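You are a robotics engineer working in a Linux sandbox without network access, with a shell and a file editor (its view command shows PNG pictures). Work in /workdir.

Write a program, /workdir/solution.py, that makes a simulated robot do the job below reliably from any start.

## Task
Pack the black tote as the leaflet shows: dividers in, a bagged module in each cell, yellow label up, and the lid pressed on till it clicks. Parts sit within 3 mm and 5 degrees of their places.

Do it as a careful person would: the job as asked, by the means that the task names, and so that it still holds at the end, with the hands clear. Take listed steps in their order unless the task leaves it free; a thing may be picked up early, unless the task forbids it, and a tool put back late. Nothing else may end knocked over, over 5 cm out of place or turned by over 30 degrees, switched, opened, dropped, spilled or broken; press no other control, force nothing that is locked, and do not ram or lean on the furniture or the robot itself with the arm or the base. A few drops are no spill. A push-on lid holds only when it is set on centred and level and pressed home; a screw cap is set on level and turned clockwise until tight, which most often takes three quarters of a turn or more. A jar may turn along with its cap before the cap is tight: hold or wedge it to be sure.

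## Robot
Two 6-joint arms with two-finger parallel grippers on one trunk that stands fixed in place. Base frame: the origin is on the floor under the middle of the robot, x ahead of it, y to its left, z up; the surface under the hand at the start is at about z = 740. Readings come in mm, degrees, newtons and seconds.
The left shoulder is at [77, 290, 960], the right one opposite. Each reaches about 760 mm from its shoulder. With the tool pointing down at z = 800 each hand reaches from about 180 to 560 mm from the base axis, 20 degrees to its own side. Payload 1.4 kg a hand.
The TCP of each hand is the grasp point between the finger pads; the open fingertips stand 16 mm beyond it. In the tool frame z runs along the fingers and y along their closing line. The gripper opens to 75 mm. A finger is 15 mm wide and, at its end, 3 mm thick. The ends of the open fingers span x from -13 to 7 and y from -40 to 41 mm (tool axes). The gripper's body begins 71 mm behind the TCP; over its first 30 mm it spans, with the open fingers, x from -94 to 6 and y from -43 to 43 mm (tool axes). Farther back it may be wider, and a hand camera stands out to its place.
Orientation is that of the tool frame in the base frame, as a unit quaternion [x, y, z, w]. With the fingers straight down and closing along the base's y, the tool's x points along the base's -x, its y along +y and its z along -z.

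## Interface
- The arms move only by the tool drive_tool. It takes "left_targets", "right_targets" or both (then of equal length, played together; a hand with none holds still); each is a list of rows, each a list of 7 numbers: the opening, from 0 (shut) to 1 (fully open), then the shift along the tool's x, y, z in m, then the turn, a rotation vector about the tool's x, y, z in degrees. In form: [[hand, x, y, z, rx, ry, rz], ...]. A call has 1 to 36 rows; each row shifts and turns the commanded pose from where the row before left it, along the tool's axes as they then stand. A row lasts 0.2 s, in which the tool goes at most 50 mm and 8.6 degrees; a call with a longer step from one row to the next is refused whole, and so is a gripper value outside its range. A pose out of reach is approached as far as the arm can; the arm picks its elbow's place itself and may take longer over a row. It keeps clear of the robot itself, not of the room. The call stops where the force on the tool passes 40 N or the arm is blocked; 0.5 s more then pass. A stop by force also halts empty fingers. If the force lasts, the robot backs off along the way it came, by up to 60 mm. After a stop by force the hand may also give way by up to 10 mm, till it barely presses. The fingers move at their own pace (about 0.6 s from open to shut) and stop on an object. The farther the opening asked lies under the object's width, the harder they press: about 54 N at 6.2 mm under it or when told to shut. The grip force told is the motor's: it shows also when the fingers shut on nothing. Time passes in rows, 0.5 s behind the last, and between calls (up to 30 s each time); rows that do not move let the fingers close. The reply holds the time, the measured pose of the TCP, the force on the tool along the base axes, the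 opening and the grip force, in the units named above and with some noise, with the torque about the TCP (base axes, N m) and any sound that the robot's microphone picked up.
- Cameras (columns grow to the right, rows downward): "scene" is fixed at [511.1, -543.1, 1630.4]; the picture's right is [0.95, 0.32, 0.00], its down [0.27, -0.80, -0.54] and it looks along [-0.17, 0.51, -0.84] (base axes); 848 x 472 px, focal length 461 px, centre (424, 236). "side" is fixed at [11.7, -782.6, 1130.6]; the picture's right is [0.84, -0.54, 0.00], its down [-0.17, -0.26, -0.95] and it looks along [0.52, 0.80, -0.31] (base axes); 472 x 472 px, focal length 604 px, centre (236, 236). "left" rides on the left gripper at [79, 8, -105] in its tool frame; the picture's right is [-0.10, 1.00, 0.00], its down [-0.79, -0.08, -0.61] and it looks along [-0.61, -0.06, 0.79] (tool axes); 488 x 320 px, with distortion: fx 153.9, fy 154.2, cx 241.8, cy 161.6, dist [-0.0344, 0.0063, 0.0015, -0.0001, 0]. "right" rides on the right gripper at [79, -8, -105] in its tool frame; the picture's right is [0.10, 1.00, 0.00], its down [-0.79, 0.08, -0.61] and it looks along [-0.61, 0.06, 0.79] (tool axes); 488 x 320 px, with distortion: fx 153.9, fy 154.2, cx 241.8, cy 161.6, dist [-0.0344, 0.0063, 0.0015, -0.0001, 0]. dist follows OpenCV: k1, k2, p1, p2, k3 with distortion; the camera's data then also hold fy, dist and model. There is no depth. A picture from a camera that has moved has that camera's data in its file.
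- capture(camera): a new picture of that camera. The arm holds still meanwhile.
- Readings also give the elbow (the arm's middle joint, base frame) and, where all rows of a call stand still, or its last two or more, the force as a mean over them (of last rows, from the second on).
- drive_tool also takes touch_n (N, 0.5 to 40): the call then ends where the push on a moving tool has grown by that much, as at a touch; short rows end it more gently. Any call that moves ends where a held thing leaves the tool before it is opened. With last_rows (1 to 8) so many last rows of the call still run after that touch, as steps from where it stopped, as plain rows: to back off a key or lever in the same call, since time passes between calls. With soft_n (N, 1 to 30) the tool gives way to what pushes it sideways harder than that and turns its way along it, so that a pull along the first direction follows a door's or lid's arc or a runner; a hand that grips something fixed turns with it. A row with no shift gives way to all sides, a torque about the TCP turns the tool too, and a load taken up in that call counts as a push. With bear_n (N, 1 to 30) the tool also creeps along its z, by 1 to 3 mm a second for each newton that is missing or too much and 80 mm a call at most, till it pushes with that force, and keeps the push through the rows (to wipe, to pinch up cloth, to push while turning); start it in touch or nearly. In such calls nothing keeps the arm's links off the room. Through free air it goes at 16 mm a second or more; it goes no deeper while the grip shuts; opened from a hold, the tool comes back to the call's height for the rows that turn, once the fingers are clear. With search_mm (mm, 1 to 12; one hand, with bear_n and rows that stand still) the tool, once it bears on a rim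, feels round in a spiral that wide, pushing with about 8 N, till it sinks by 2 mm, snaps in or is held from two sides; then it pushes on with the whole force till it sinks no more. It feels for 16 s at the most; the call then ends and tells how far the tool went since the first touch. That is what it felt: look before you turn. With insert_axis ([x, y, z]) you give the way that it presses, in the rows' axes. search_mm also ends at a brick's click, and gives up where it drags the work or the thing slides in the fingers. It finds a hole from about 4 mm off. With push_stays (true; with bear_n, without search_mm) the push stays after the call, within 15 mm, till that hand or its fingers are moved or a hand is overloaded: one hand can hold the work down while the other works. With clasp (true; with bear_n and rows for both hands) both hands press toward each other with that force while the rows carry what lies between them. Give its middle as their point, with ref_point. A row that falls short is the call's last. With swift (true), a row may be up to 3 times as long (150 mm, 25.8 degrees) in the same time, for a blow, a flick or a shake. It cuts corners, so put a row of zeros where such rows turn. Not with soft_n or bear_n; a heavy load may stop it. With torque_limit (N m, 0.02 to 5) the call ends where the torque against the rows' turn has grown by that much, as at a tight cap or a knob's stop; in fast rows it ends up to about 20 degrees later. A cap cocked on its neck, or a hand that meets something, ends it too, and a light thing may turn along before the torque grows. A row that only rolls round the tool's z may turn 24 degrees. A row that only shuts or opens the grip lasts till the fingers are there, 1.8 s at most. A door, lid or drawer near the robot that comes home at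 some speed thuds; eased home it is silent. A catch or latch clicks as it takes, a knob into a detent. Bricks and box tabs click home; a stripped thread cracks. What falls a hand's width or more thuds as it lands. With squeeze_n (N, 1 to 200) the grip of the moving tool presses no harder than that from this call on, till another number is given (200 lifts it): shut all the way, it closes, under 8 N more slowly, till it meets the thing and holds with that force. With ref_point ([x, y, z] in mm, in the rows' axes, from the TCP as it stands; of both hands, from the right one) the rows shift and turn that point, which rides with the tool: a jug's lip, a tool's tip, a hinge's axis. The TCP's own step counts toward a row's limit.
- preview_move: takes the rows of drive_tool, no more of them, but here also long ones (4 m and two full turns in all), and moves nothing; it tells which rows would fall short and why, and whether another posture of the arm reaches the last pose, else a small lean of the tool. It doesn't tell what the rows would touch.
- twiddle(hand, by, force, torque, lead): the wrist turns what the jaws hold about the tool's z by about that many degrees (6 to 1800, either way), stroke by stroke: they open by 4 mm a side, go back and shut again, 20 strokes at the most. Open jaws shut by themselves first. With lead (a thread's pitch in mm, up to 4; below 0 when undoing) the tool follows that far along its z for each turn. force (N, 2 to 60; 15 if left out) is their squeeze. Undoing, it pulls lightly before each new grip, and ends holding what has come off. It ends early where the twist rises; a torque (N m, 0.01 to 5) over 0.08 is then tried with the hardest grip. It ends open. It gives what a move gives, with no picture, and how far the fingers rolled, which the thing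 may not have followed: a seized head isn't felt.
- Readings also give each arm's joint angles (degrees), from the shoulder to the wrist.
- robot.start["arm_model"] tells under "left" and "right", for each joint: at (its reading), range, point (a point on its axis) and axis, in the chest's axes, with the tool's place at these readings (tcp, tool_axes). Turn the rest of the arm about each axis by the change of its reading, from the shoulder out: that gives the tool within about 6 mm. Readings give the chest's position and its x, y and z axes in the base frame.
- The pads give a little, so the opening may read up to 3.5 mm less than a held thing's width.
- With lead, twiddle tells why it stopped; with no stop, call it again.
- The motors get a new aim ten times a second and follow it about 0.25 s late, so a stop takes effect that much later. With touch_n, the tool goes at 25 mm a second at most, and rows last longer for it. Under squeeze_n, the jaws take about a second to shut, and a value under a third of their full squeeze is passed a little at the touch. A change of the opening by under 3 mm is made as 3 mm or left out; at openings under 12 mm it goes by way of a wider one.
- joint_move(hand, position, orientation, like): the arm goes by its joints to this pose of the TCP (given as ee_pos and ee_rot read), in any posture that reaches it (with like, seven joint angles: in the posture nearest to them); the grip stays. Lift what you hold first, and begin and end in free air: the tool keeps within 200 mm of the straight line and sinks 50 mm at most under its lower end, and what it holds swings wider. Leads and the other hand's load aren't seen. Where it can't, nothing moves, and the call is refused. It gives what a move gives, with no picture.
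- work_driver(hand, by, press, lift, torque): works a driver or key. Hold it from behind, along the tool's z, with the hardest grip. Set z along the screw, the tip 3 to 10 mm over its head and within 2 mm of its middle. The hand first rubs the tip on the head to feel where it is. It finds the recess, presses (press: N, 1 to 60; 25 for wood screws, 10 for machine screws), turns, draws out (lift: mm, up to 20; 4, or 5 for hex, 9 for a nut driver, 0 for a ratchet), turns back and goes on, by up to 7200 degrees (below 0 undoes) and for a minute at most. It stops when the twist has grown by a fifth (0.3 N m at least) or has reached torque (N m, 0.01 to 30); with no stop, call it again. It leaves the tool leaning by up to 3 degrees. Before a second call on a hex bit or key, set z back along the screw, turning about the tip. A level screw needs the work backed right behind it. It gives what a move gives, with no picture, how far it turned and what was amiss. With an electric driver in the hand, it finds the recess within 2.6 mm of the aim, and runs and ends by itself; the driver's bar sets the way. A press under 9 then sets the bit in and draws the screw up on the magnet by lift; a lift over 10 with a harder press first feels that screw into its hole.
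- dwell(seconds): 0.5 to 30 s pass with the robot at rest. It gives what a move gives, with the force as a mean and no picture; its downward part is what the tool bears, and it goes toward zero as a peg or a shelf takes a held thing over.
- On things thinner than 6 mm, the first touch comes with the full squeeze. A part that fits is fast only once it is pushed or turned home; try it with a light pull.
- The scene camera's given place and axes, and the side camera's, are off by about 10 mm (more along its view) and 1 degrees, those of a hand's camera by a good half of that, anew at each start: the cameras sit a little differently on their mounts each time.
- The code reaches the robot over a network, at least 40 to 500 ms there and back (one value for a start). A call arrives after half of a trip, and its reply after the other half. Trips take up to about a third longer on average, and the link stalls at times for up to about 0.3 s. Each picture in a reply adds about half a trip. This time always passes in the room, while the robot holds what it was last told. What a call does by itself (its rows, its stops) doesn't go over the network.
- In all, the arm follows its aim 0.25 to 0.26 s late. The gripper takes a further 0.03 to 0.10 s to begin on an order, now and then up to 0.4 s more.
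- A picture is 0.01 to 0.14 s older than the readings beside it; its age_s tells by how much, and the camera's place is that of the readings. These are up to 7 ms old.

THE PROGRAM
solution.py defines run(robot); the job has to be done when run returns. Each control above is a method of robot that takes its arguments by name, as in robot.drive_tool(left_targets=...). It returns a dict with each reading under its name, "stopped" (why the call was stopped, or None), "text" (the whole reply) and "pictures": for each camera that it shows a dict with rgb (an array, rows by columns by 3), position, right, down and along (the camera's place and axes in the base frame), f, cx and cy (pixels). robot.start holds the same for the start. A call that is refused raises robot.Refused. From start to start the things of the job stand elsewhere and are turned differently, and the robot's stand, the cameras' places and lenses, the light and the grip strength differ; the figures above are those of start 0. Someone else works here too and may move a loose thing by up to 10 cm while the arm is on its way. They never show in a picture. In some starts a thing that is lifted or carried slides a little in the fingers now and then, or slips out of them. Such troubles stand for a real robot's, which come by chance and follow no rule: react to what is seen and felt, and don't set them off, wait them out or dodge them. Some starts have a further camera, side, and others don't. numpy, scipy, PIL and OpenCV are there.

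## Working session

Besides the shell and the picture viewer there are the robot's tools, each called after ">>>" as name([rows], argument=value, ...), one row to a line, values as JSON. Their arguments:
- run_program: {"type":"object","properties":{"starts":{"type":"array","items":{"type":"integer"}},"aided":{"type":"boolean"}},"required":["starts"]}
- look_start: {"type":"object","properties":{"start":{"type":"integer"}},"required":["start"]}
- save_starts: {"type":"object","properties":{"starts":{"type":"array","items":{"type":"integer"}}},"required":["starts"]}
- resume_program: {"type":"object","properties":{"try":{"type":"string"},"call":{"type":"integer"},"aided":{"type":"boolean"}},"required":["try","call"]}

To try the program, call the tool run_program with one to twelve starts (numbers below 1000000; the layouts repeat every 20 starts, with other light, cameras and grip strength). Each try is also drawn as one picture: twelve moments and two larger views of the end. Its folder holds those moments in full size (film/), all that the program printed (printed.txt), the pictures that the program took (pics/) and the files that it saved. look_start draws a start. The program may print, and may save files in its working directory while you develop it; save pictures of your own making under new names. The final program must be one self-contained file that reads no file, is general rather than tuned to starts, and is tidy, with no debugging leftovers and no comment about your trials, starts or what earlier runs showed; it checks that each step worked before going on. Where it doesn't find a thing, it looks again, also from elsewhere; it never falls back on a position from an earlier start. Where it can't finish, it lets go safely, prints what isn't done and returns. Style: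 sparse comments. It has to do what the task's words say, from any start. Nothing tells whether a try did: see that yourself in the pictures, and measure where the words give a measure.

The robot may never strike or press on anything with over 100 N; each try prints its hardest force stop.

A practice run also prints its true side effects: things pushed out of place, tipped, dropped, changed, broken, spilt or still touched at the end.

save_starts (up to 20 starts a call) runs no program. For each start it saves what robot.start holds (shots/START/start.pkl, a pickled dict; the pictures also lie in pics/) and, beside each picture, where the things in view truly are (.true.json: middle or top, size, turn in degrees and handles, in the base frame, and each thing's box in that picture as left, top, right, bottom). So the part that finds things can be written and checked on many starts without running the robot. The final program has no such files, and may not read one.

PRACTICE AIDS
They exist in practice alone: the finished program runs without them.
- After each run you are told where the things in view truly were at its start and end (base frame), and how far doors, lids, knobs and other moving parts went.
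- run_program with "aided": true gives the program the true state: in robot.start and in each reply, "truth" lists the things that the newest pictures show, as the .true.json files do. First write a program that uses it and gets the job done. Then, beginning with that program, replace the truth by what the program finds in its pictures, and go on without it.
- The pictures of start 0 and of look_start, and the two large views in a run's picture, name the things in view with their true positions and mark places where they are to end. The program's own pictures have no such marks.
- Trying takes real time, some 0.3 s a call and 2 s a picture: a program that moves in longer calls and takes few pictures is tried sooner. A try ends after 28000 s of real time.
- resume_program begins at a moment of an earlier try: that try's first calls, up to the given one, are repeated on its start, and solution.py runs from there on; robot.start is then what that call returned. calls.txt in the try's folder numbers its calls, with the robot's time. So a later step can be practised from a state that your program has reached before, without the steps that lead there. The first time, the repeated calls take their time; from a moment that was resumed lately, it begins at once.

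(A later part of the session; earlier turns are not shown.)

View /workdir/tmp/a.png

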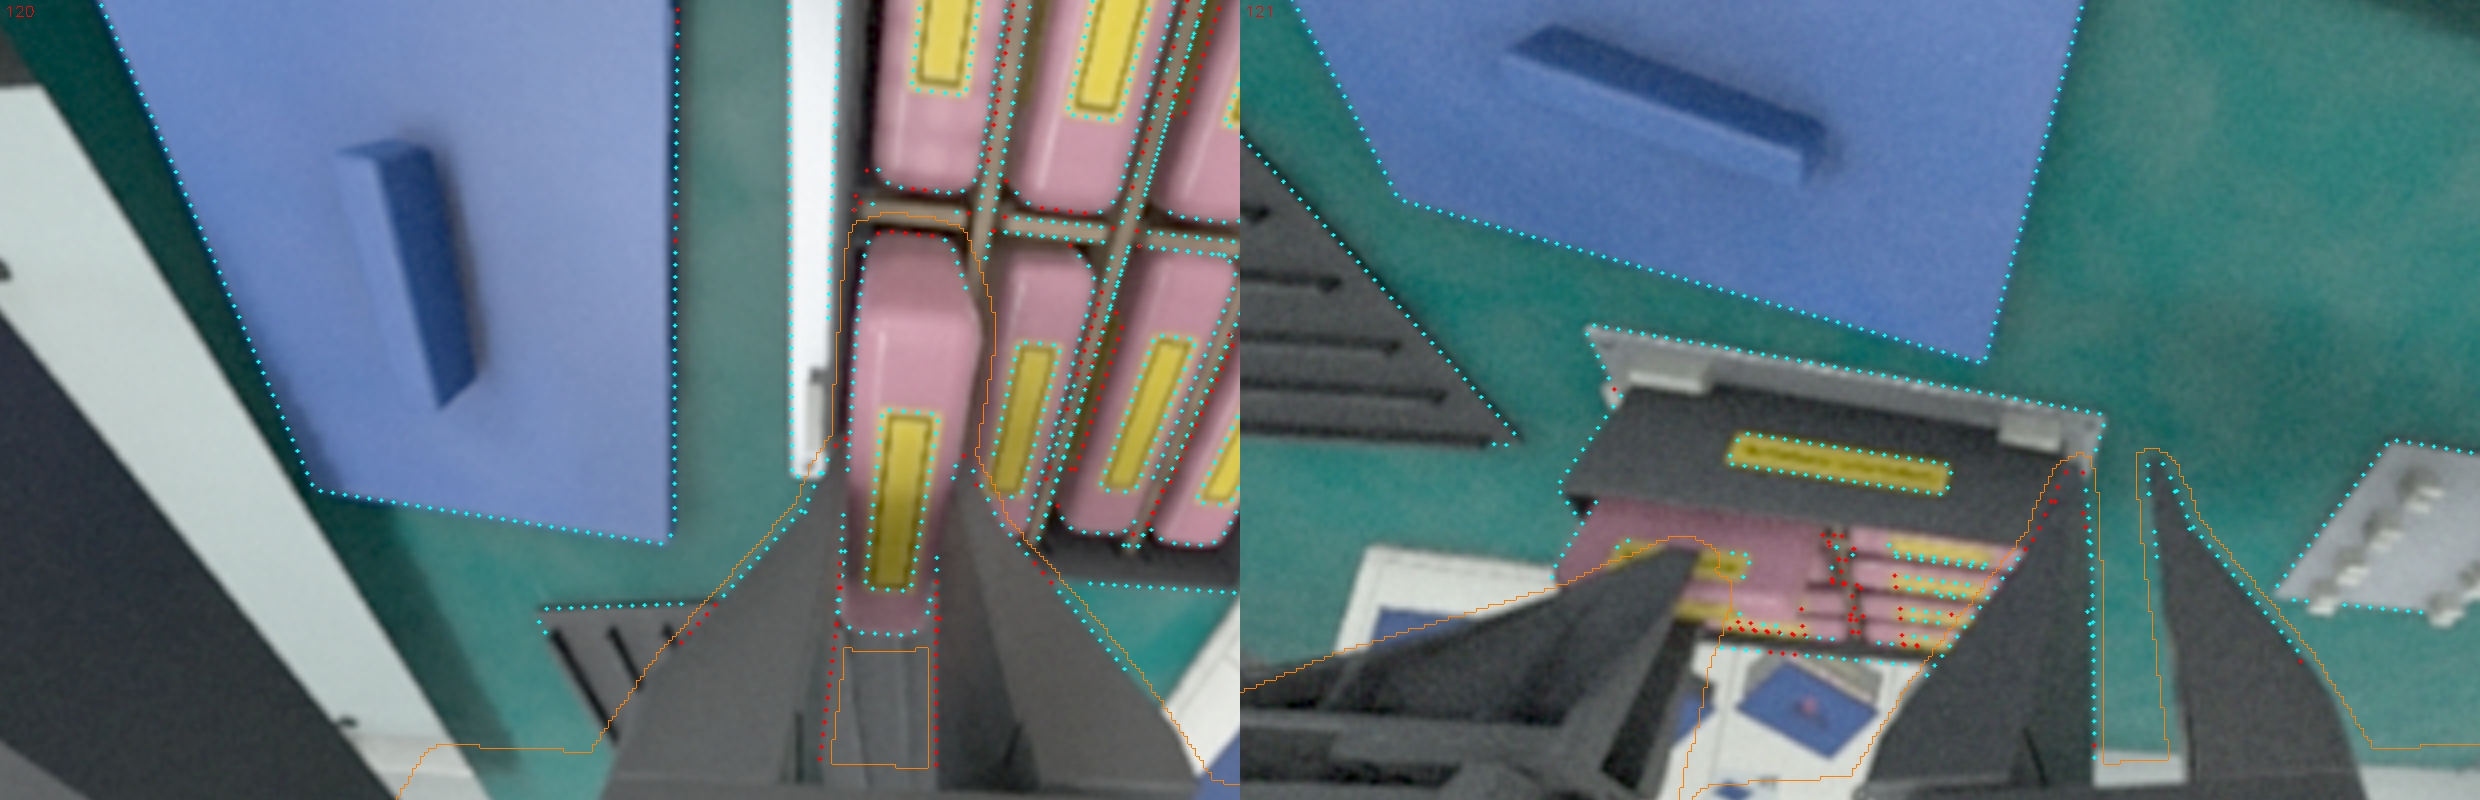

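```bash
cd /workdir && wc -l src/*.py dev/*.py && cat src/a_head.py src/b_kinematics.py src/c_shapes.py src/c_things.py
```

```text
   65 src/a_head.py
   41 src/b_kinematics.py
   69 src/c_shapes.py
   43 src/c_things.py
  221 src/d_vision.py
  107 src/e_belief.py
  138 src/f_arm.py
  118 src/g_scene.py
   35 src/h_planning.py
  240 src/i_job.py
   50 dev/armfit.py
   75 dev/ba.py
   43 dev/base.py
   36 dev/campose.py
   20 dev/dead.py
   20 dev/err.py
   84 dev/fingerfit.py
   38 dev/geo.py
   34 dev/kin.py
   57 dev/lib.py
   22 dev/m_collect.py
   27 dev/m_explore.py
   12 dev/m_try.py
   34 dev/reach.py
   39 dev/rec.py
   12 dev/rect.py
   16 dev/rel.py
   65 dev/replay.py
   15 dev/show.py
   16 dev/slides.py
    8 dev/truth.py
   17 dev/view.py
 1817 total
"""Packs the transit tote: short divider, three long dividers, eight bagged modules, lid."""
import collections
import functools
import itertools

import cv2
import numpy as np
from scipy.spatial import ConvexHull
from scipy.spatial.transform import Rotation

TABLE = 740.0
SIDE = {'left': 1, 'right': -1}


# ---------------------------------------------------------------- poses (4 x 4, mm and degrees)

def pose(p=(0, 0, 0), rot=(0, 0, 0)):
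    T = np.eye(4)
    T[:3, :3] = rot if np.ndim(rot) == 2 else Rotation.from_rotvec(rot, degrees=True).as_matrix()
    T[:3, 3] = p
    return T


def shift(x=0.0, y=0.0, z=0.0):
    return pose((x, y, z))


def turn(x=0.0, y=0.0, z=0.0):
    return pose(rot=(x, y, z))


def inv(T):
    return pose(-T[:3, :3].T @ T[:3, 3], T[:3, :3].T)


def apply(T, points):
    return np.asarray(points, float) @ T[:3, :3].T + T[:3, 3]


def twist(T):
    """Shift and rotation vector of a pose, as six numbers."""
    return np.r_[T[:3, 3], Rotation.from_matrix(T[:3, :3]).as_rotvec(degrees=True)]


def lever(T):
    """Turns a small twist of a frame into that of one fixed at T in it."""
    back, arm = T[:3, :3].T, np.radians(np.cross(np.eye(3), T[:3, 3]).T)
    return np.block([[back, back @ arm], [0 * back, back]])


def yaw_of(T):
    return np.degrees(np.arctan2(T[1, 0], T[0, 0]))


def unit(v):
    return v / np.maximum(np.linalg.norm(v, axis=-1, keepdims=True), 1e-9)


DOWN = turn(y=180)



def camera_pose(picture):
    axes = np.array([picture['right'], picture['down'], picture['along']]).T
    return pose(picture['position'], Rotation.from_matrix(axes).as_matrix())


# ---------------------------------------------------------------- arm geometry

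LOW = np.array([-148.0, -88, 28, -88, 2, -118])  # the elbow is kept from going straight
HIGH = np.array([173.0, 118, 175, 88, 178, 118])
UPPER_ARM, FOREARM, BEND = 264.0, np.hypot(245, 60), np.degrees(np.arctan2(60, 245))


def forward(side, q):
    """The tool's pose at these joint angles, and its twist for one degree of each joint."""
    points = np.array([[60, 0, 960], [80, 0, 960], [80, 0, 1224], [325, 0, 1284], [325, 0, 1210], [325, 0, 1210.0]])
    points[:, 1] = 300 * side
    axes = np.array([[0, 0, -side], [0, 1, 0], [0, 1, 0], [0, 1, 0], [side, 0, 0], [0, 0, side]], float)
    chain = np.eye(4)
    for j, angle in enumerate(q - np.array([0, 0, 90, 90, 90, 0])):
        step = shift(*points[j]) @ turn(*axes[j] * angle) @ shift(*-points[j])
        points[j], axes[j] = apply(chain, points[j]), chain[:3, :3] @ axes[j]
        chain = chain @ step
    T = chain @ shift(281, 300 * side, 1043.7) @ DOWN
    moves = np.radians(np.cross(axes, T[:3, 3] - points))
    return T, np.hstack([moves @ T[:3, :3], axes @ T[:3, :3]]).T


def inverse(side, T):
    """Joint angles for one or many poses. Beyond the arm's length the elbow's angle goes on falling."""
    x, y, z = T[..., :3, 0], T[..., :3, 1], T[..., :3, 2]
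    wrist = T[..., :3, 3] - 44 * x - 166.3 * z - [60, 300 * side, 960]
    heading = np.arctan2(wrist[..., 1], wrist[..., 0])
    out = np.stack([np.cos(heading), np.sin(heading), 0 * heading], -1)
    tilt = np.arctan2((z * out).sum(-1), -z[..., 2])
    u = (wrist * out).sum(-1) - 20 - 74 * np.sin(tilt)
    w = wrist[..., 2] + 74 * np.cos(tilt)
    cosine = (u * u + w * w - UPPER_ARM ** 2 - FOREARM ** 2) / (2 * UPPER_ARM * FOREARM)
    elbow = np.arccos(np.clip(cosine, -1, 1))
    shoulder = np.arctan2(u, w) - np.arctan2(FOREARM * np.sin(elbow), UPPER_ARM + FOREARM * np.cos(elbow))
    axis = out * np.cos(tilt)[..., None] + np.sin(tilt)[..., None] * [0, 0, 1]
    q = np.degrees(np.stack([-side * heading, shoulder, elbow - np.maximum(cosine - 1, 0), np.pi - tilt - shoulder - elbow,
                             side * np.arcsin(np.cross(out, z)[..., 2]),
                             side * np.arctan2(-(y * axis).sum(-1), -(x * axis).sum(-1))], -1))
    return q + [0, 0, BEND, -BEND, 90, 0]

# ---------------------------------------------------------------- shapes

class Solid:
    """A convex body of one colour. Its outline is fitted to pictures unless it is only in the way."""

    def __init__(self, points, colour, outline=True, opaque=True):
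        hull = ConvexHull(points)
        self.colour, self.outline, self.opaque = colour, outline, opaque
        self.points = hull.points[hull.vertices]
        self.middle = self.points.mean(0)
        self.radius = np.linalg.norm(self.points - self.middle, axis=1).max()
        self.planes, face = np.unique(hull.equations.round(5) + 0.0, axis=0, return_inverse=True)
        face = face.ravel()
        edges = [(*np.delete(corners, k), face[i], face[j])
                 for i, corners in enumerate(hull.simplices)
                 for k, j in enumerate(hull.neighbors[i]) if face[i] < face[j]]
        edges = np.array(edges)
        self.ends, self.faces = hull.points[edges[:, :2]], edges[:, 2:]

    def silhouette(self, eye):
        front = self.planes[:, :3] @ eye + self.planes[:, 3] > 0
        return self.ends[front[self.faces[:, 0]] != front[self.faces[:, 1]]]

    def facing(self, eye):
        """Whether a flat solid on a body's face is seen from outside, and not edge on."""
        axis = np.ptp(self.points, axis=0).argmin()
        return unit(eye - self.middle)[axis] * np.sign(self.middle[axis]) > 0.25

    def cone(self, eye):
        """A ray can meet it only if it gets this far toward its middle."""
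        clear = np.sum((self.middle - eye) ** 2) - self.radius ** 2
        return np.sqrt(clear) if clear > 0 else -np.inf

    def depth(self, eye, rays):
        """How far along each ray it is entered; infinite where it is missed."""
        gap = self.planes[:, :3] @ eye + self.planes[:, 3]
        rate = rays @ self.planes[:, :3].T
        t = -gap / np.where(np.abs(rate) < 1e-9, 1e-9, rate)
        near = np.where(rate < 0, t, -np.inf).max(1)
        far = np.where(rate >= 0, t, np.inf).min(1)
        return np.where((near < far) & (far > 0), np.maximum(near, 0), np.inf)

    def distance(self, points):
        return (points @ self.planes[:, :3].T + self.planes[:, 3]).max(-1)


def corners(xs, ys, zs):
    xs, ys, zs = [(-v, v) if np.isscalar(v) else v for v in (xs, ys, zs)]
    return np.array(list(itertools.product(xs, ys, zs)), float)


def box(xs, ys, zs, colour, **options):
    return Solid(corners(xs, ys, zs), colour, **options)


class Thing:
    """Solids at a place in the room, or in the frame of a parent: a holder, the tote or a hand."""

    def __init__(self, name='', solids=(), parent=None, place=np.eye(4), leeway=(1, 1, 0, 0, 0, 0.6)):
        self.name, self.solids, self.parent, self.place = name, solids, parent, place
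        self.leeway = np.array(leeway, float)

    @property
    def T(self):
        return self.place if self.parent is None else self.parent.T @ self.place

    def nudge(self, step):
        self.place = self.place @ pose(step[:3], step[3:])


def moved(solids, T):
    return [Solid(apply(T, s.points), s.colour, s.outline, s.opaque) for s in solids]


def card(length):
    points = np.vstack([corners(length / 2, 1.5, (22, 52)), corners(length / 2 - 3.5, 1.5, (0,))])
    return [Solid(points, 'card'), box(length / 2, 1.5, (51.99, 52.05), 'card top')]


def bagged_module(radius=4.3):
    cut = 0.29 * radius
    insets = [*itertools.permutations((0, radius, radius)), *itertools.permutations((cut, cut, radius))]
    points = np.vstack([corners(39 - a, 10.5 - b, (c, 58 - c)) for a, b, c in set(insets)])
    labels = [box(21.8, 5.0, (57.99, 58.05), 'label')] + [box(22, (10.49 * s, 10.55 * s), (38.8, 51.4), 'label') for s in (1, -1)]
    return [Solid(points, 'bag')] + labels


@functools.lru_cache(64)
def finger_pair(gap):
    # z, thickness, back edge's x, inner face's y
    sections = [(16, 2.6, -3.2, 0), (4.6, 5.3, -13, -0.2), (-8.8, 7.4, -25.4, 0.5), (-42.8, 21.3, -57.5, 3), (-64, 27, -75, 3)]
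    solids = []
    for side in (1, -1):
        rings = [corners((back, 6.7), side * (gap / 2 + np.array([inner, thick])), (z,)) for z, thick, back, inner in sections]
        solids += [Solid(np.vstack(pair), 'finger', outline=k < 3) for k, pair in enumerate(zip(rings, rings[1:]))]
    return solids


# Origins lie in the middle of the underside, with x along the length.
FLOOR, CARD_TOP, RIB_TOP, RIM = TABLE + np.array([7, 59, 62, 71])
TOTE = ([box(92.3, 63.3, (18, 70.6), 'black', opaque=False), box(42.8, (63.49, 63.55), (31.6, 48.7), 'label')]
        + [box((89.5 * s, 92.2 * s), 63.2, (3, 70.5), 'black', outline=False) for s in (1, -1)]
        + [box(92.2, (60.5 * s, 63.2 * s), (3, 70.5), 'black', outline=False) for s in (1, -1)]
        + [box(92.2, 63.2, (3, 6.5), 'black', outline=False)])
NEST = [box(108.2, 79, (0, 3), 'grey')]
LID = [box(96, 67, (0, 12), 'blue'), box(30, 5, (12, 37), 'blue', outline=False)]
CARD_HOLDER = [box(70, 74, (0, 6), 'grey')] + [box((36 * s, 50 * s), 62, (6, 22), 'grey', outline=False) for s in (1, -1)]
BAG_HOLDER = [box(101, 101, (0, 5), 'black')] + [box(95, (y - 14, y + 14), (5, 15), 'black', outline=False) for y in (-81, -27, 27, 81)]
SHORT_CARD, LONG_CARD, MODULE = card(119), card(177), bagged_module()
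PALM = [box((-94, 9), 52, (-105, -62), 'finger'), box((-80, -8), 36, (-200, -100), 'finger')]
CAMERA = [box((62, 98), 26, (-125, -88), 'finger')]
```

```bash
cd /workdir && cat src/d_vision.py src/e_belief.py src/f_arm.py
```

```text
# ---------------------------------------------------------------- pictures

NOISE = 60 * np.eye(3)


def ramp(x, low, high):
    return np.clip((x - low) / (high - low), 0, 1)


def colour_maps(rgb):
    """How much each pixel looks like each material, from 0 to 1. The gripper's housing gives the neutral grey."""
    neutral = rgb[-35:, 225:262].mean((0, 1)) + 4
    smooth = (cv2.GaussianBlur(rgb, (0, 0), 0.6) + 4) * neutral[1] / neutral
    r, g, b = np.moveaxis(smooth, 2, 0)
    red, blue = np.log(r / g), np.log(b / g)
    mat = ramp(-red, 0.25, 0.55) * ramp(-blue, -0.25, -0.12)
    light = smooth.mean(2) / (np.median(g[mat > 0.9]) if (mat > 0.9).sum() > 500 else 90.0)
    yellow = ramp(-blue, 0.55, 0.8) * ramp(red, -0.2, -0.05) * ramp(-red, -0.5, -0.35) * ramp(light, 0.5, 0.8)
    pink = ramp(red, 0.12, 0.3) * ramp(red + blue, 0.0, 0.2) * ramp(-red, -1.1, -0.85)
    card = ramp(red - blue, 0.08, 0.28) * ramp(-blue, 0.03, 0.14) * ramp(-red - blue, -0.15, -0.03) * (1 - yellow)
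    plain = ramp(-np.abs(red), -0.34, -0.1) * ramp(-np.abs(blue), -0.32, -0.14) * (1 - card)
    by_label = cv2.dilate(yellow, np.ones((7, 7)))
    return {
        'black': plain * ramp(-light, -1.6, -1.2),
        'grey': plain * ramp(light, 0.85, 1.15),
        'finger': ramp(-np.abs(red + 0.06), -0.45, -0.2) * ramp(-np.abs(blue), -0.3, -0.12) * ramp(-light, -1.7, -0.8) * (1 - card),
        'blue': ramp(blue, 0.17, 0.4) * ramp(-red, 0.0, 0.15),
        'card': card * (1 - by_label),
        'bag': np.minimum(1, pink + yellow + card * by_label),
        'card top': card * (1 - by_label) * ramp(np.log(light), -0.9, 0.5),
        'label': yellow,
    }


class View:
    """The newest picture of a hand's camera; it holds till that arm moves."""

    def __init__(self, picture, camera):
        self.camera = camera
        self.focal = np.array([picture['f'], picture.get('fy', picture['f'])], float)
        self.centre = np.array([picture['cx'], picture['cy']], float)
        self.dist = np.array(picture.get('dist', np.zeros(5)), float)
        self.rgb = picture['rgb'].astype(np.float32)
        self.size = np.array(self.rgb.shape[1::-1])
        self.maps = colour_maps(self.rgb)
        self.hidden = {}

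    @property
    def T(self):
        return self.camera.T

    def pixels(self, local):
        xy = local[..., :2] / np.maximum(local[..., 2:], 1e-3)
        x, y = xy[..., 0], xy[..., 1]
        k1, k2, p1, p2, k3 = self.dist
        r2 = np.minimum(x * x + y * y, 6.0)
        radial = 1 + r2 * (k1 + r2 * (k2 + r2 * k3))
        bent = np.stack([x * radial + 2 * p1 * np.clip(x * y, -3, 3) + p2 * r2 * (1 + 2 * x * x / (x * x + y * y + 1e-9)),
                         y * radial + 2 * p2 * np.clip(x * y, -3, 3) + p1 * r2 * (1 + 2 * y * y / (x * x + y * y + 1e-9))], -1)
        return bent * self.focal + self.centre - 0.5

    def project(self, points):
        return self.pixels(apply(inv(self.T), points))

    def rays(self, uv):
        local = np.ones(uv.shape[:-1] + (3,))
        local[..., :2] = (uv - self.centre) / self.focal
        for _ in range(4):
            local[..., :2] += (uv - self.pixels(local)) / self.focal
        return unit(local) @ self.T[:3, :3].T

    def on_plane(self, uv, z):
        rays, eye = self.rays(np.asarray(uv, float)), self.T[:3, 3]
        return eye + rays * ((z - eye[2]) / np.minimum(rays[..., 2:], -1e-3))

    def sample(self, image, uv, outside=0.0):
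        flat = uv.reshape(-1, 2).astype(np.float32)
        rows = -(-len(flat) // 1000) + 1
        grid = np.resize(flat if len(flat) else np.zeros((1, 2), np.float32), (rows, 1000, 2))
        values = cv2.remap(image, grid, None, cv2.INTER_LINEAR, borderValue=(outside,) * 3)
        return values.reshape(rows * 1000, -1)[:len(flat)].reshape(uv.shape[:-1] + image.shape[2:])

    def covered(self, uv, thing=None):
        return self.sample(self.hidden[thing is not None and thing.parent is self.camera.parent], uv, 1.0) > 0.05

    def hide(self, solids, T, margin, in_hand=False):
        """Leaves out what these solids cover: for things in the room and, if asked, for those in the hand."""
        mask = np.zeros(self.rgb.shape[:2], np.uint8)
        for solid in solids:
            local = apply(inv(self.T) @ T, solid.ends)
            local = np.linspace(local[:, 0], local[:, 1], 6).reshape(-1, 3)
            uv = self.pixels(local[local[:, 2] > 5]).clip(-3000, 3000)
            if len(uv) > 2:
                cv2.fillConvexPoly(mask, cv2.convexHull(uv.round().astype(np.int32)), 1)
        disc = cv2.getStructuringElement(cv2.MORPH_ELLIPSE, (2 * margin + 1,) * 2)
        for key in {False, in_hand}:
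            self.hidden[key] = np.maximum(self.hidden[key], cv2.dilate(mask, disc))

    def cast(self, uv, things):
        """The colour and the distance of what the model shows at these pixels."""
        rays, colours = self.rays(uv), np.full(len(uv), '', object)
        nearest = np.full(len(uv), np.inf)
        for thing in things:
            back = inv(thing.T)
            eye, local = apply(back, self.T[:3, 3]), rays @ back[:3, :3].T
            for solid in thing.solids:
                near = np.flatnonzero(local @ (solid.middle - eye) > solid.cone(eye))
                if solid.opaque and len(near):
                    depth = solid.depth(eye, local[near])
                    colours[near[depth < nearest[near]]] = solid.colour
                    nearest[near] = np.minimum(nearest[near], depth)
        return colours, nearest


def outline(view, thing, things, spacing=3.0):
    """Points on the thing's visible outline, with outward normals in the picture."""
    eye, to_camera = apply(inv(thing.T), view.T[:3, 3]), inv(view.T) @ thing.T
    points, normals, colours = [np.zeros((0, 3))], [np.zeros((0, 2))], []
    for solid in thing.solids:
        if not solid.outline or solid.colour == 'label' and not solid.facing(eye):
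            continue
        for a, b in solid.silhouette(eye):
            line = np.linspace(a, b, 24)
            local = apply(to_camera, line)
            uv = view.pixels(local)
            seen = (local[:, 2] > 10) & (np.abs(uv - view.size / 2) < view.size / 2 + 30).all(1)
            run = np.r_[0, np.cumsum(np.linalg.norm(np.diff(uv, axis=0), axis=1) * (seen[1:] & seen[:-1]))]
            if run[-1] < spacing:
                continue
            count = int(run[-1] / spacing)
            share = np.interp((np.arange(count) + 0.5) * run[-1] / count, run, np.linspace(0, 1, 24))
            p = a + share[:, None] * (b - a)
            uv = view.pixels(apply(to_camera, p))
            along = unit(view.pixels(apply(to_camera, p + unit(b - a) * 0.1)) - uv)
            normal = along[:, ::-1] * [1, -1]
            inward = view.pixels(apply(to_camera, p + unit(solid.middle - p) * 0.1)) - uv
            points.append(p)
            normals.append(normal * -np.sign((normal * inward).sum(1, keepdims=True)))
            colours += [solid.colour] * count
    points, normals, colours = np.vstack(points), np.vstack(normals), np.array(colours, object)
    local = apply(to_camera, points)
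    uv = view.pixels(local)
    keep = ~view.covered(uv + 3 * normals, thing) & ~view.covered(uv - 2 * normals, thing)
    points, normals, colours, uv = points[keep], normals[keep], colours[keep], uv[keep]
    distance = np.linalg.norm(local[keep], axis=1)
    _, inner = view.cast(uv - 0.3 * normals, things)
    beside, outer = view.cast(uv + 1.5 * normals, things)
    beyond, _ = view.cast(uv + 3.5 * normals, things)
    alike = np.array([a.startswith(own) or b.startswith(own) for a, b, own in zip(beside, beyond, colours)], bool)
    keep = (inner > distance - 6) & (outer > distance - 4) & ~alike
    return points[keep], normals[keep], colours[keep]


def find_edges(view, thing, uv, normals, colours, reach):
    """Where along each normal the colour ends (pixels), and how clearly."""
    steps = np.arange(-reach - 3, reach + 3.1, 0.5)
    along = normals[:, ::-1] * [1, -1]
    grid = (uv[:, None, None] + steps[None, :, None, None] * normals[:, None, None]
            + np.array([-1.0, 0.0, 1.0])[None, None, :, None] * along[:, None, None])
    member = np.zeros(grid.shape[:2])
    for colour in set(colours):
        member[colours == colour] = view.sample(view.maps[colour], grid[colours == colour]).mean(2)
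    n = len(steps) - 12
    inner = sum(member[:, k:k + n] for k in (2, 3, 4)) / 3
    outer = sum(member[:, k:k + n] for k in (8, 9, 10)) / 3
    blocked = view.covered(grid[:, :, 1], thing)
    score = (inner - outer) * ~(blocked[:, 2:2 + n] | blocked[:, 10:10 + n])
    best = np.argmax(score * (1 - 0.4 * (steps[6:-6] / reach) ** 2), 1)
    rows = np.arange(len(uv))
    window = view.sample(view.rgb, grid).mean(2)[rows[:, None], best[:, None] + np.arange(13)]
    inside, outside = window[:, 1:3].mean(1), window[:, 10:12].mean(1)
    # the mix of channels that tells the two sides apart best, however each is shaded
    noise = NOISE + 0.06 * (inside[:, :, None] * inside[:, None] + outside[:, :, None] * outside[:, None])
    axis = np.linalg.solve(noise, (outside - inside)[..., None])[..., 0]
    rise = np.maximum(np.diff((window * axis[:, None]).sum(2), axis=1), 0)
    rise = np.maximum(rise - 0.35 * rise.max(1, keepdims=True), 0) + 1e-9
    fine = rise @ (np.arange(12) - 5.5) / rise.sum(1) / 2
    return steps[6 + best] + fine, ramp(score[rows, best], 0.2, 0.5)


def best_shift(views, thing, things, shifts, spread):
    """The shift, along the room's axes, that best lays the thing's outline on the ends of its colours."""
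    score, count = np.zeros(len(shifts)), 0
    for view in views:
        points, normals, colours = outline(view, thing, things, 4.0)
        points = apply(thing.T, points)
        normals = normals * np.maximum(1.5, spread * view.focal[0] / np.linalg.norm(points - view.T[:3, 3], axis=1))[:, None]
        uv, count = view.project(points + shifts[:, None]), count + len(points)
        for colour in set(colours):
            own = colours == colour
            for across, sign in ((-1, 1), (-0.5, 1), (0.5, -1), (1, -1)):
                score += sign * view.sample(view.maps[colour], uv[:, own] + across * normals[own]).sum(1)
    best = np.argmax(score - 1e-3 * np.linalg.norm(shifts, axis=1))
    return score[best] / (2 * count + 10), shifts[best]


def patches(view, colour, z, radius, known, count):
    """Places at height z with a patch of this colour and size that no known thing accounts for."""
    cell = radius / 8
    grid = np.stack(np.meshgrid(np.arange(120, 760, cell), np.arange(-640, 640, cell), [z], indexing='ij'), -1)[:, :, 0]
    uv = view.project(grid)
    value = view.sample(view.maps[colour], uv) * ~view.covered(uv)
    lit = value > 0.2
    value[lit] *= view.cast(uv[lit], known)[0] == ''
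    score = cv2.GaussianBlur(value, (0, 0), 5) - cv2.GaussianBlur(value, (0, 0), 12)
    peaks = np.argwhere((score == cv2.dilate(score, np.ones((11, 11)))) & (score > 0.05))
    return [grid[i, j] for i, j in sorted(peaks, key=lambda peak: -score[tuple(peak)])[:count]]


def overlap(view, thing, things, colour):
    """The share of the thing's visible area of this colour that the picture bears out, and that area (pixels)."""
    uv = view.project(apply(thing.T, np.vstack([solid.points for solid in thing.solids])))
    low, high = np.clip(uv.min(0), 0, view.size), np.clip(uv.max(0), 0, view.size)
    step = max(1.0, np.sqrt(np.prod(high - low) / 4000))
    uv = np.mgrid[low[0]:high[0]:step, low[1]:high[1]:step].reshape(2, -1).T
    uv = uv[~view.covered(uv, thing)]
    colours, depth = view.cast(uv, [thing])
    uv, depth = uv[colours == colour], depth[colours == colour]
    uv = uv[view.cast(uv, things)[1] > depth - 0.01]
    return view.sample(view.maps[colour], uv).sum() / max(len(uv), 1), len(uv) * step ** 2


# ---------------------------------------------------------------- estimation

class Belief:
    """One covariance over all that is estimated: six numbers for each member, along its own axes."""

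    def __init__(self):
        self.members, self.cov = [], np.zeros((0, 0))

    def columns(self, *members):
        return np.concatenate([6 * self.members.index(member) + np.arange(6) for member in members])

    def add(self, member, sigma):
        if member not in self.members:
            self.members.append(member)
            self.cov = np.pad(self.cov, (0, 6))
        self.fade(member, 0.0, sigma)

    def drop(self, member):
        own = self.columns(member)
        self.cov = np.delete(np.delete(self.cov, own, 0), own, 1)
        self.members.remove(member)

    def fade(self, member, kept, sigma):
        own = self.columns(member)
        self.cov[own] *= kept
        self.cov[:, own] *= kept
        self.cov[own, own] += np.square(sigma)

    def save(self):
        return list(self.members), [member.place for member in self.members], self.cov.copy()

    def restore(self, saved):
        self.members, self.cov = list(saved[0]), saved[2].copy()
        for member, place in zip(*saved[:2]):
            member.place = place

    def spread(self, thing):
        """The thing's twist along its own axes for each estimated number."""
        rates = np.zeros((6, len(self.cov)))
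        if isinstance(thing, Arm):
            rates[:, self.columns(thing.sag, thing.offsets)] = np.hstack([np.eye(6), thing.jacobian])
        elif thing is not None:
            rates = lever(thing.place) @ self.spread(thing.parent)
            if thing in self.members:
                rates[:, self.columns(thing)] = np.eye(6)
        return rates

    def misses(self, view, thing, points, normals, target):
        """Pixels from an outline to the edges, and their rates for each estimated number."""
        to_camera = inv(view.T) @ thing.T
        local = apply(to_camera, points)
        uv = view.pixels(local)
        slope = np.stack([((view.pixels(local + 0.01 * e) - uv) * normals).sum(1) for e in np.eye(3)], 1) * 100
        own = slope @ to_camera[:3, :3]
        rates = np.hstack([-slope, -np.radians(np.cross(local, slope)), own, np.radians(np.cross(points, own))])
        return ((target - uv) * normals).sum(1), rates @ np.vstack([self.spread(view.camera), self.spread(thing)])

    def fit(self, pairs, things):
        """Corrects all members till, for each pair of a view and a thing, the outline lies on the picture's edges.

        Gives for each thing how many points of its outline were met, and how many are in view.
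        """
        saved, one = self.save(), np.eye(len(self.cov))
        step, normal, reaches, tally = np.zeros(len(one)), 0 * one, {}, {}
        while not reaches or max(reaches.values()) > 2:
            marks = {}
            for pair in pairs:
                view, thing = pair
                if tally.get(pair) == (0, 0):
                    continue
                points, normals, colours = outline(view, thing, things)
                if len(points) < 4:
                    reaches[pair], tally[pair] = 2, (0, 0)
                    continue
                uv = view.project(apply(thing.T, points))
                if pair in reaches:
                    reaches[pair] = max(2, int(0.65 * reaches[pair]))
                else:
                    rates = self.misses(view, thing, points, normals, uv)[1]
                    reaches[pair] = int(np.clip(3 + 2.5 * np.sqrt((rates @ self.cov * rates).sum(1).mean()), 3, 22))
                offset, weight = find_edges(view, thing, uv, normals, colours, reaches[pair])
                marks[pair] = points, normals, uv + offset[:, None] * normals, weight
            for tightness in (0.5, 0.25, 0.15):
                normal, pull = 0 * one, np.zeros(len(one))
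                for pair, (points, normals, target, weight) in marks.items():
                    miss, rates = self.misses(*pair, points, normals, target)
                    scale = max(0.5, tightness * reaches[pair])
                    trust = weight / (1 + (miss / scale) ** 2) ** 2 / (2 * scale) ** 2 / (1 + weight.sum() / 80)
                    normal += rates.T @ (rates * trust[:, None])
                    pull += rates.T @ (trust * miss)
                    tally[pair] = int(((weight > 0.3) & (np.abs(miss) < 1.2)).sum()), len(miss)
                step = self.cov @ np.linalg.solve(one + normal @ self.cov, pull + normal @ step)
                self.restore(saved)
                for member, own in zip(self.members, step.reshape(-1, 6)):
                    member.nudge(own)
        self.cov = np.linalg.solve(one + self.cov @ normal, self.cov)
        self.cov = (self.cov + self.cov.T) / 2
        found = collections.defaultdict(lambda: np.zeros(2, int))
        for (_, thing), counts in tally.items():
            found[thing] += counts
        return found


def share(found):
    return found[0] / max(found[1], 12)


# ---------------------------------------------------------------- arms

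class Offsets:
    """What the joints truly have beyond their readings."""

    def __init__(self):
        self.place = np.zeros(6)

    def nudge(self, step):
        self.place = self.place + step


class Arm:
    """Moves a tool to true poses, by way of what has been learnt of its readings' errors."""

    SAG = np.array([2.0, 2.0, 2.0, 0.6, 0.6, 0.6])
    PLAY = np.array([0.4, 0.4, 0.3, 0.08, 0.08, 0.08])

    def __init__(self, robot, hand, belief):
        self.robot, self.hand, self.side, self.belief = robot, hand, SIDE[hand], belief
        self.offsets, self.sag, self.camera = Offsets(), Thing(), Thing(parent=self)
        self.fingers = Thing('fingers', parent=self)
        self.opening, self.held, self.other = 1.0, None, None
        belief.add(self.offsets, np.full(6, 1.8))
        belief.add(self.sag, self.SAG)
        belief.add(self.camera, [4, 4, 6, 0.5, 0.5, 0.5])
        self.q = self.angles(robot.start)
        self.note(robot.start)
        self.mount = self.camera.place = inv(self.read) @ camera_pose(robot.start['pictures'][hand])

    def angles(self, reply):
        return np.delete(reply[self.hand + '_joint angles'], 2)

    def note(self, reply):
        self.reply = reply
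        self.read = pose(reply[self.hand + '_ee_pos'], Rotation.from_quat(reply[self.hand + '_ee_rot']).as_matrix())
        self.gap = reply[self.hand + '_finger_gap']
        self.force = np.array(reply[self.hand + '_force'])
        travel = np.linalg.norm(self.angles(reply) - self.q)
        self.q = self.angles(reply)
        if travel > 0.15:
            kept = np.exp(-travel / 120)
            self.sag.place = pose(*(kept * twist(self.sag.place)).reshape(2, 3))
            self.belief.fade(self.sag, kept, np.hypot(self.SAG * np.sqrt(1 - kept ** 2), self.PLAY))
        self.bare, self.solved = inv(forward(self.side, self.q)[0]), None
        self.fingers.solids = finger_pair(self.gap)

    @property
    def T(self):
        if self.solved is not self.offsets.place:
            self.solved = self.offsets.place
            self.chain, self.jacobian = forward(self.side, self.q + self.solved)
        return self.read @ self.bare @ self.chain @ self.sag.place

    def joints_for(self, T):
        return inverse(self.side, T @ inv(self.sag.place)) - self.offsets.place

    def margin(self, T):
        """Degrees left to the nearest joint limit at one or many poses."""
        q = self.joints_for(T)
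        return np.minimum(q - LOW, HIGH - q).min(-1)

    def reading_for(self, T):
        return self.read @ self.bare @ forward(self.side, self.joints_for(T))[0]

    def drive(self, poses, **options):
        """Plays these readings as rows. Tells why the arm stopped early, if it did."""
        steps = [twist(inv(a) @ b) for a, b in zip([self.read, *poses], poses)]
        rows = [[float(v) for v in (self.opening, *step[:3] / 1000, *step[3:])] for step in steps]
        for first in range(0, len(rows), 36):
            self.note(self.robot.drive_tool(**{self.hand + '_targets': rows[first:first + 36]}, **options))
            if self.reply['stopped'] or 'out of reach' in self.reply['text']:
                return self.reply['stopped'] or 'out of reach'
        return None

    def path(self, goals, step):
        """Straight lines for the grasp point, while the wrist turns as its joints allow."""
        poses = [self.read]
        for goal in goals:
            start, end = poses[-1], self.reading_for(goal)
            q0, q1 = inverse(self.side, start), self.joints_for(goal)
            a, b = forward(self.side, q0)[0], forward(self.side, q1)[0]
            count = 1
            while True:
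                line = []
                for s in np.arange(1, count + 1) / count:
                    slip = (1 - s) * twist(inv(a) @ start)[3:] + s * twist(inv(b) @ end)[3:]
                    T = forward(self.side, q0 + s * (q1 - q0))[0] @ turn(*slip)
                    line.append(pose((1 - s) * start[:3, 3] + s * end[:3, 3], T[:3, :3]))
                moves = np.array([twist(inv(u) @ v) for u, v in zip([start, *line], line)])
                excess = (np.linalg.norm(moves.reshape(-1, 2, 3), axis=2) / [step, min(8, step / 3)]).max()
                if excess <= 1:
                    break
                count = int(count * excess) + 1
            poses += line
        return poses[1:]

    def go(self, *goals, step=40, **options):
        poses = self.path(goals, step)
        return self.drive(poses + poses[-1:] * (len(poses) > 4), **options)

    def settle(self, goal, within=0.7, tries=4):
        """Takes out what friction has left of the way to a pose."""
        for _ in range(tries):
            miss = twist(inv(self.T) @ goal)
            if np.linalg.norm(miss[:3]) + 1.5 * np.linalg.norm(miss[3:]) < 1.5 * within or self.go(goal, step=20):
                break

    def grip(self, gap, **options):
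        self.opening = gap / 75
        self.drive([self.read] * 2, **options)

    def picture(self):
        picture = self.robot.capture(camera=self.hand)['pictures'][self.hand]
        self.read = camera_pose(picture) @ inv(self.mount)
        return self.masked(View(picture, self.camera))

    def masked(self, view):
        view.hidden = {key: np.zeros(view.rgb.shape[:2], np.float32) for key in (False, True)}
        view.hide(PALM, self.T, 3, in_hand=True)
        view.hide(self.fingers.solids, self.T, 2)
        view.hide(self.other.fingers.solids + PALM + CAMERA, self.other.T, 3, in_hand=True)
        if self.held:
            view.hide(self.held.solids, self.held.T, 4)
        return view

    def find_fingers(self, view):
        """Learns from the fingers' outline how the camera sits on the hand."""
        steps = np.arange(-16, 16.1, 2)
        shifts = corners(steps, steps[2:-2], steps) @ self.T[:3, :3].T
        best = best_shift([view], self.fingers, [self.fingers], shifts, 1.5)[1]
        self.camera.place = shift(*-best @ self.T[:3, :3]) @ self.camera.place
        self.belief.add(self.camera, [2, 2, 3, 0.5, 0.5, 0.5])
        found = self.belief.fit([(self.masked(view), self.fingers)], [self.fingers])
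        self.masked(view)
        return share(found[self.fingers]) > 0.45
```

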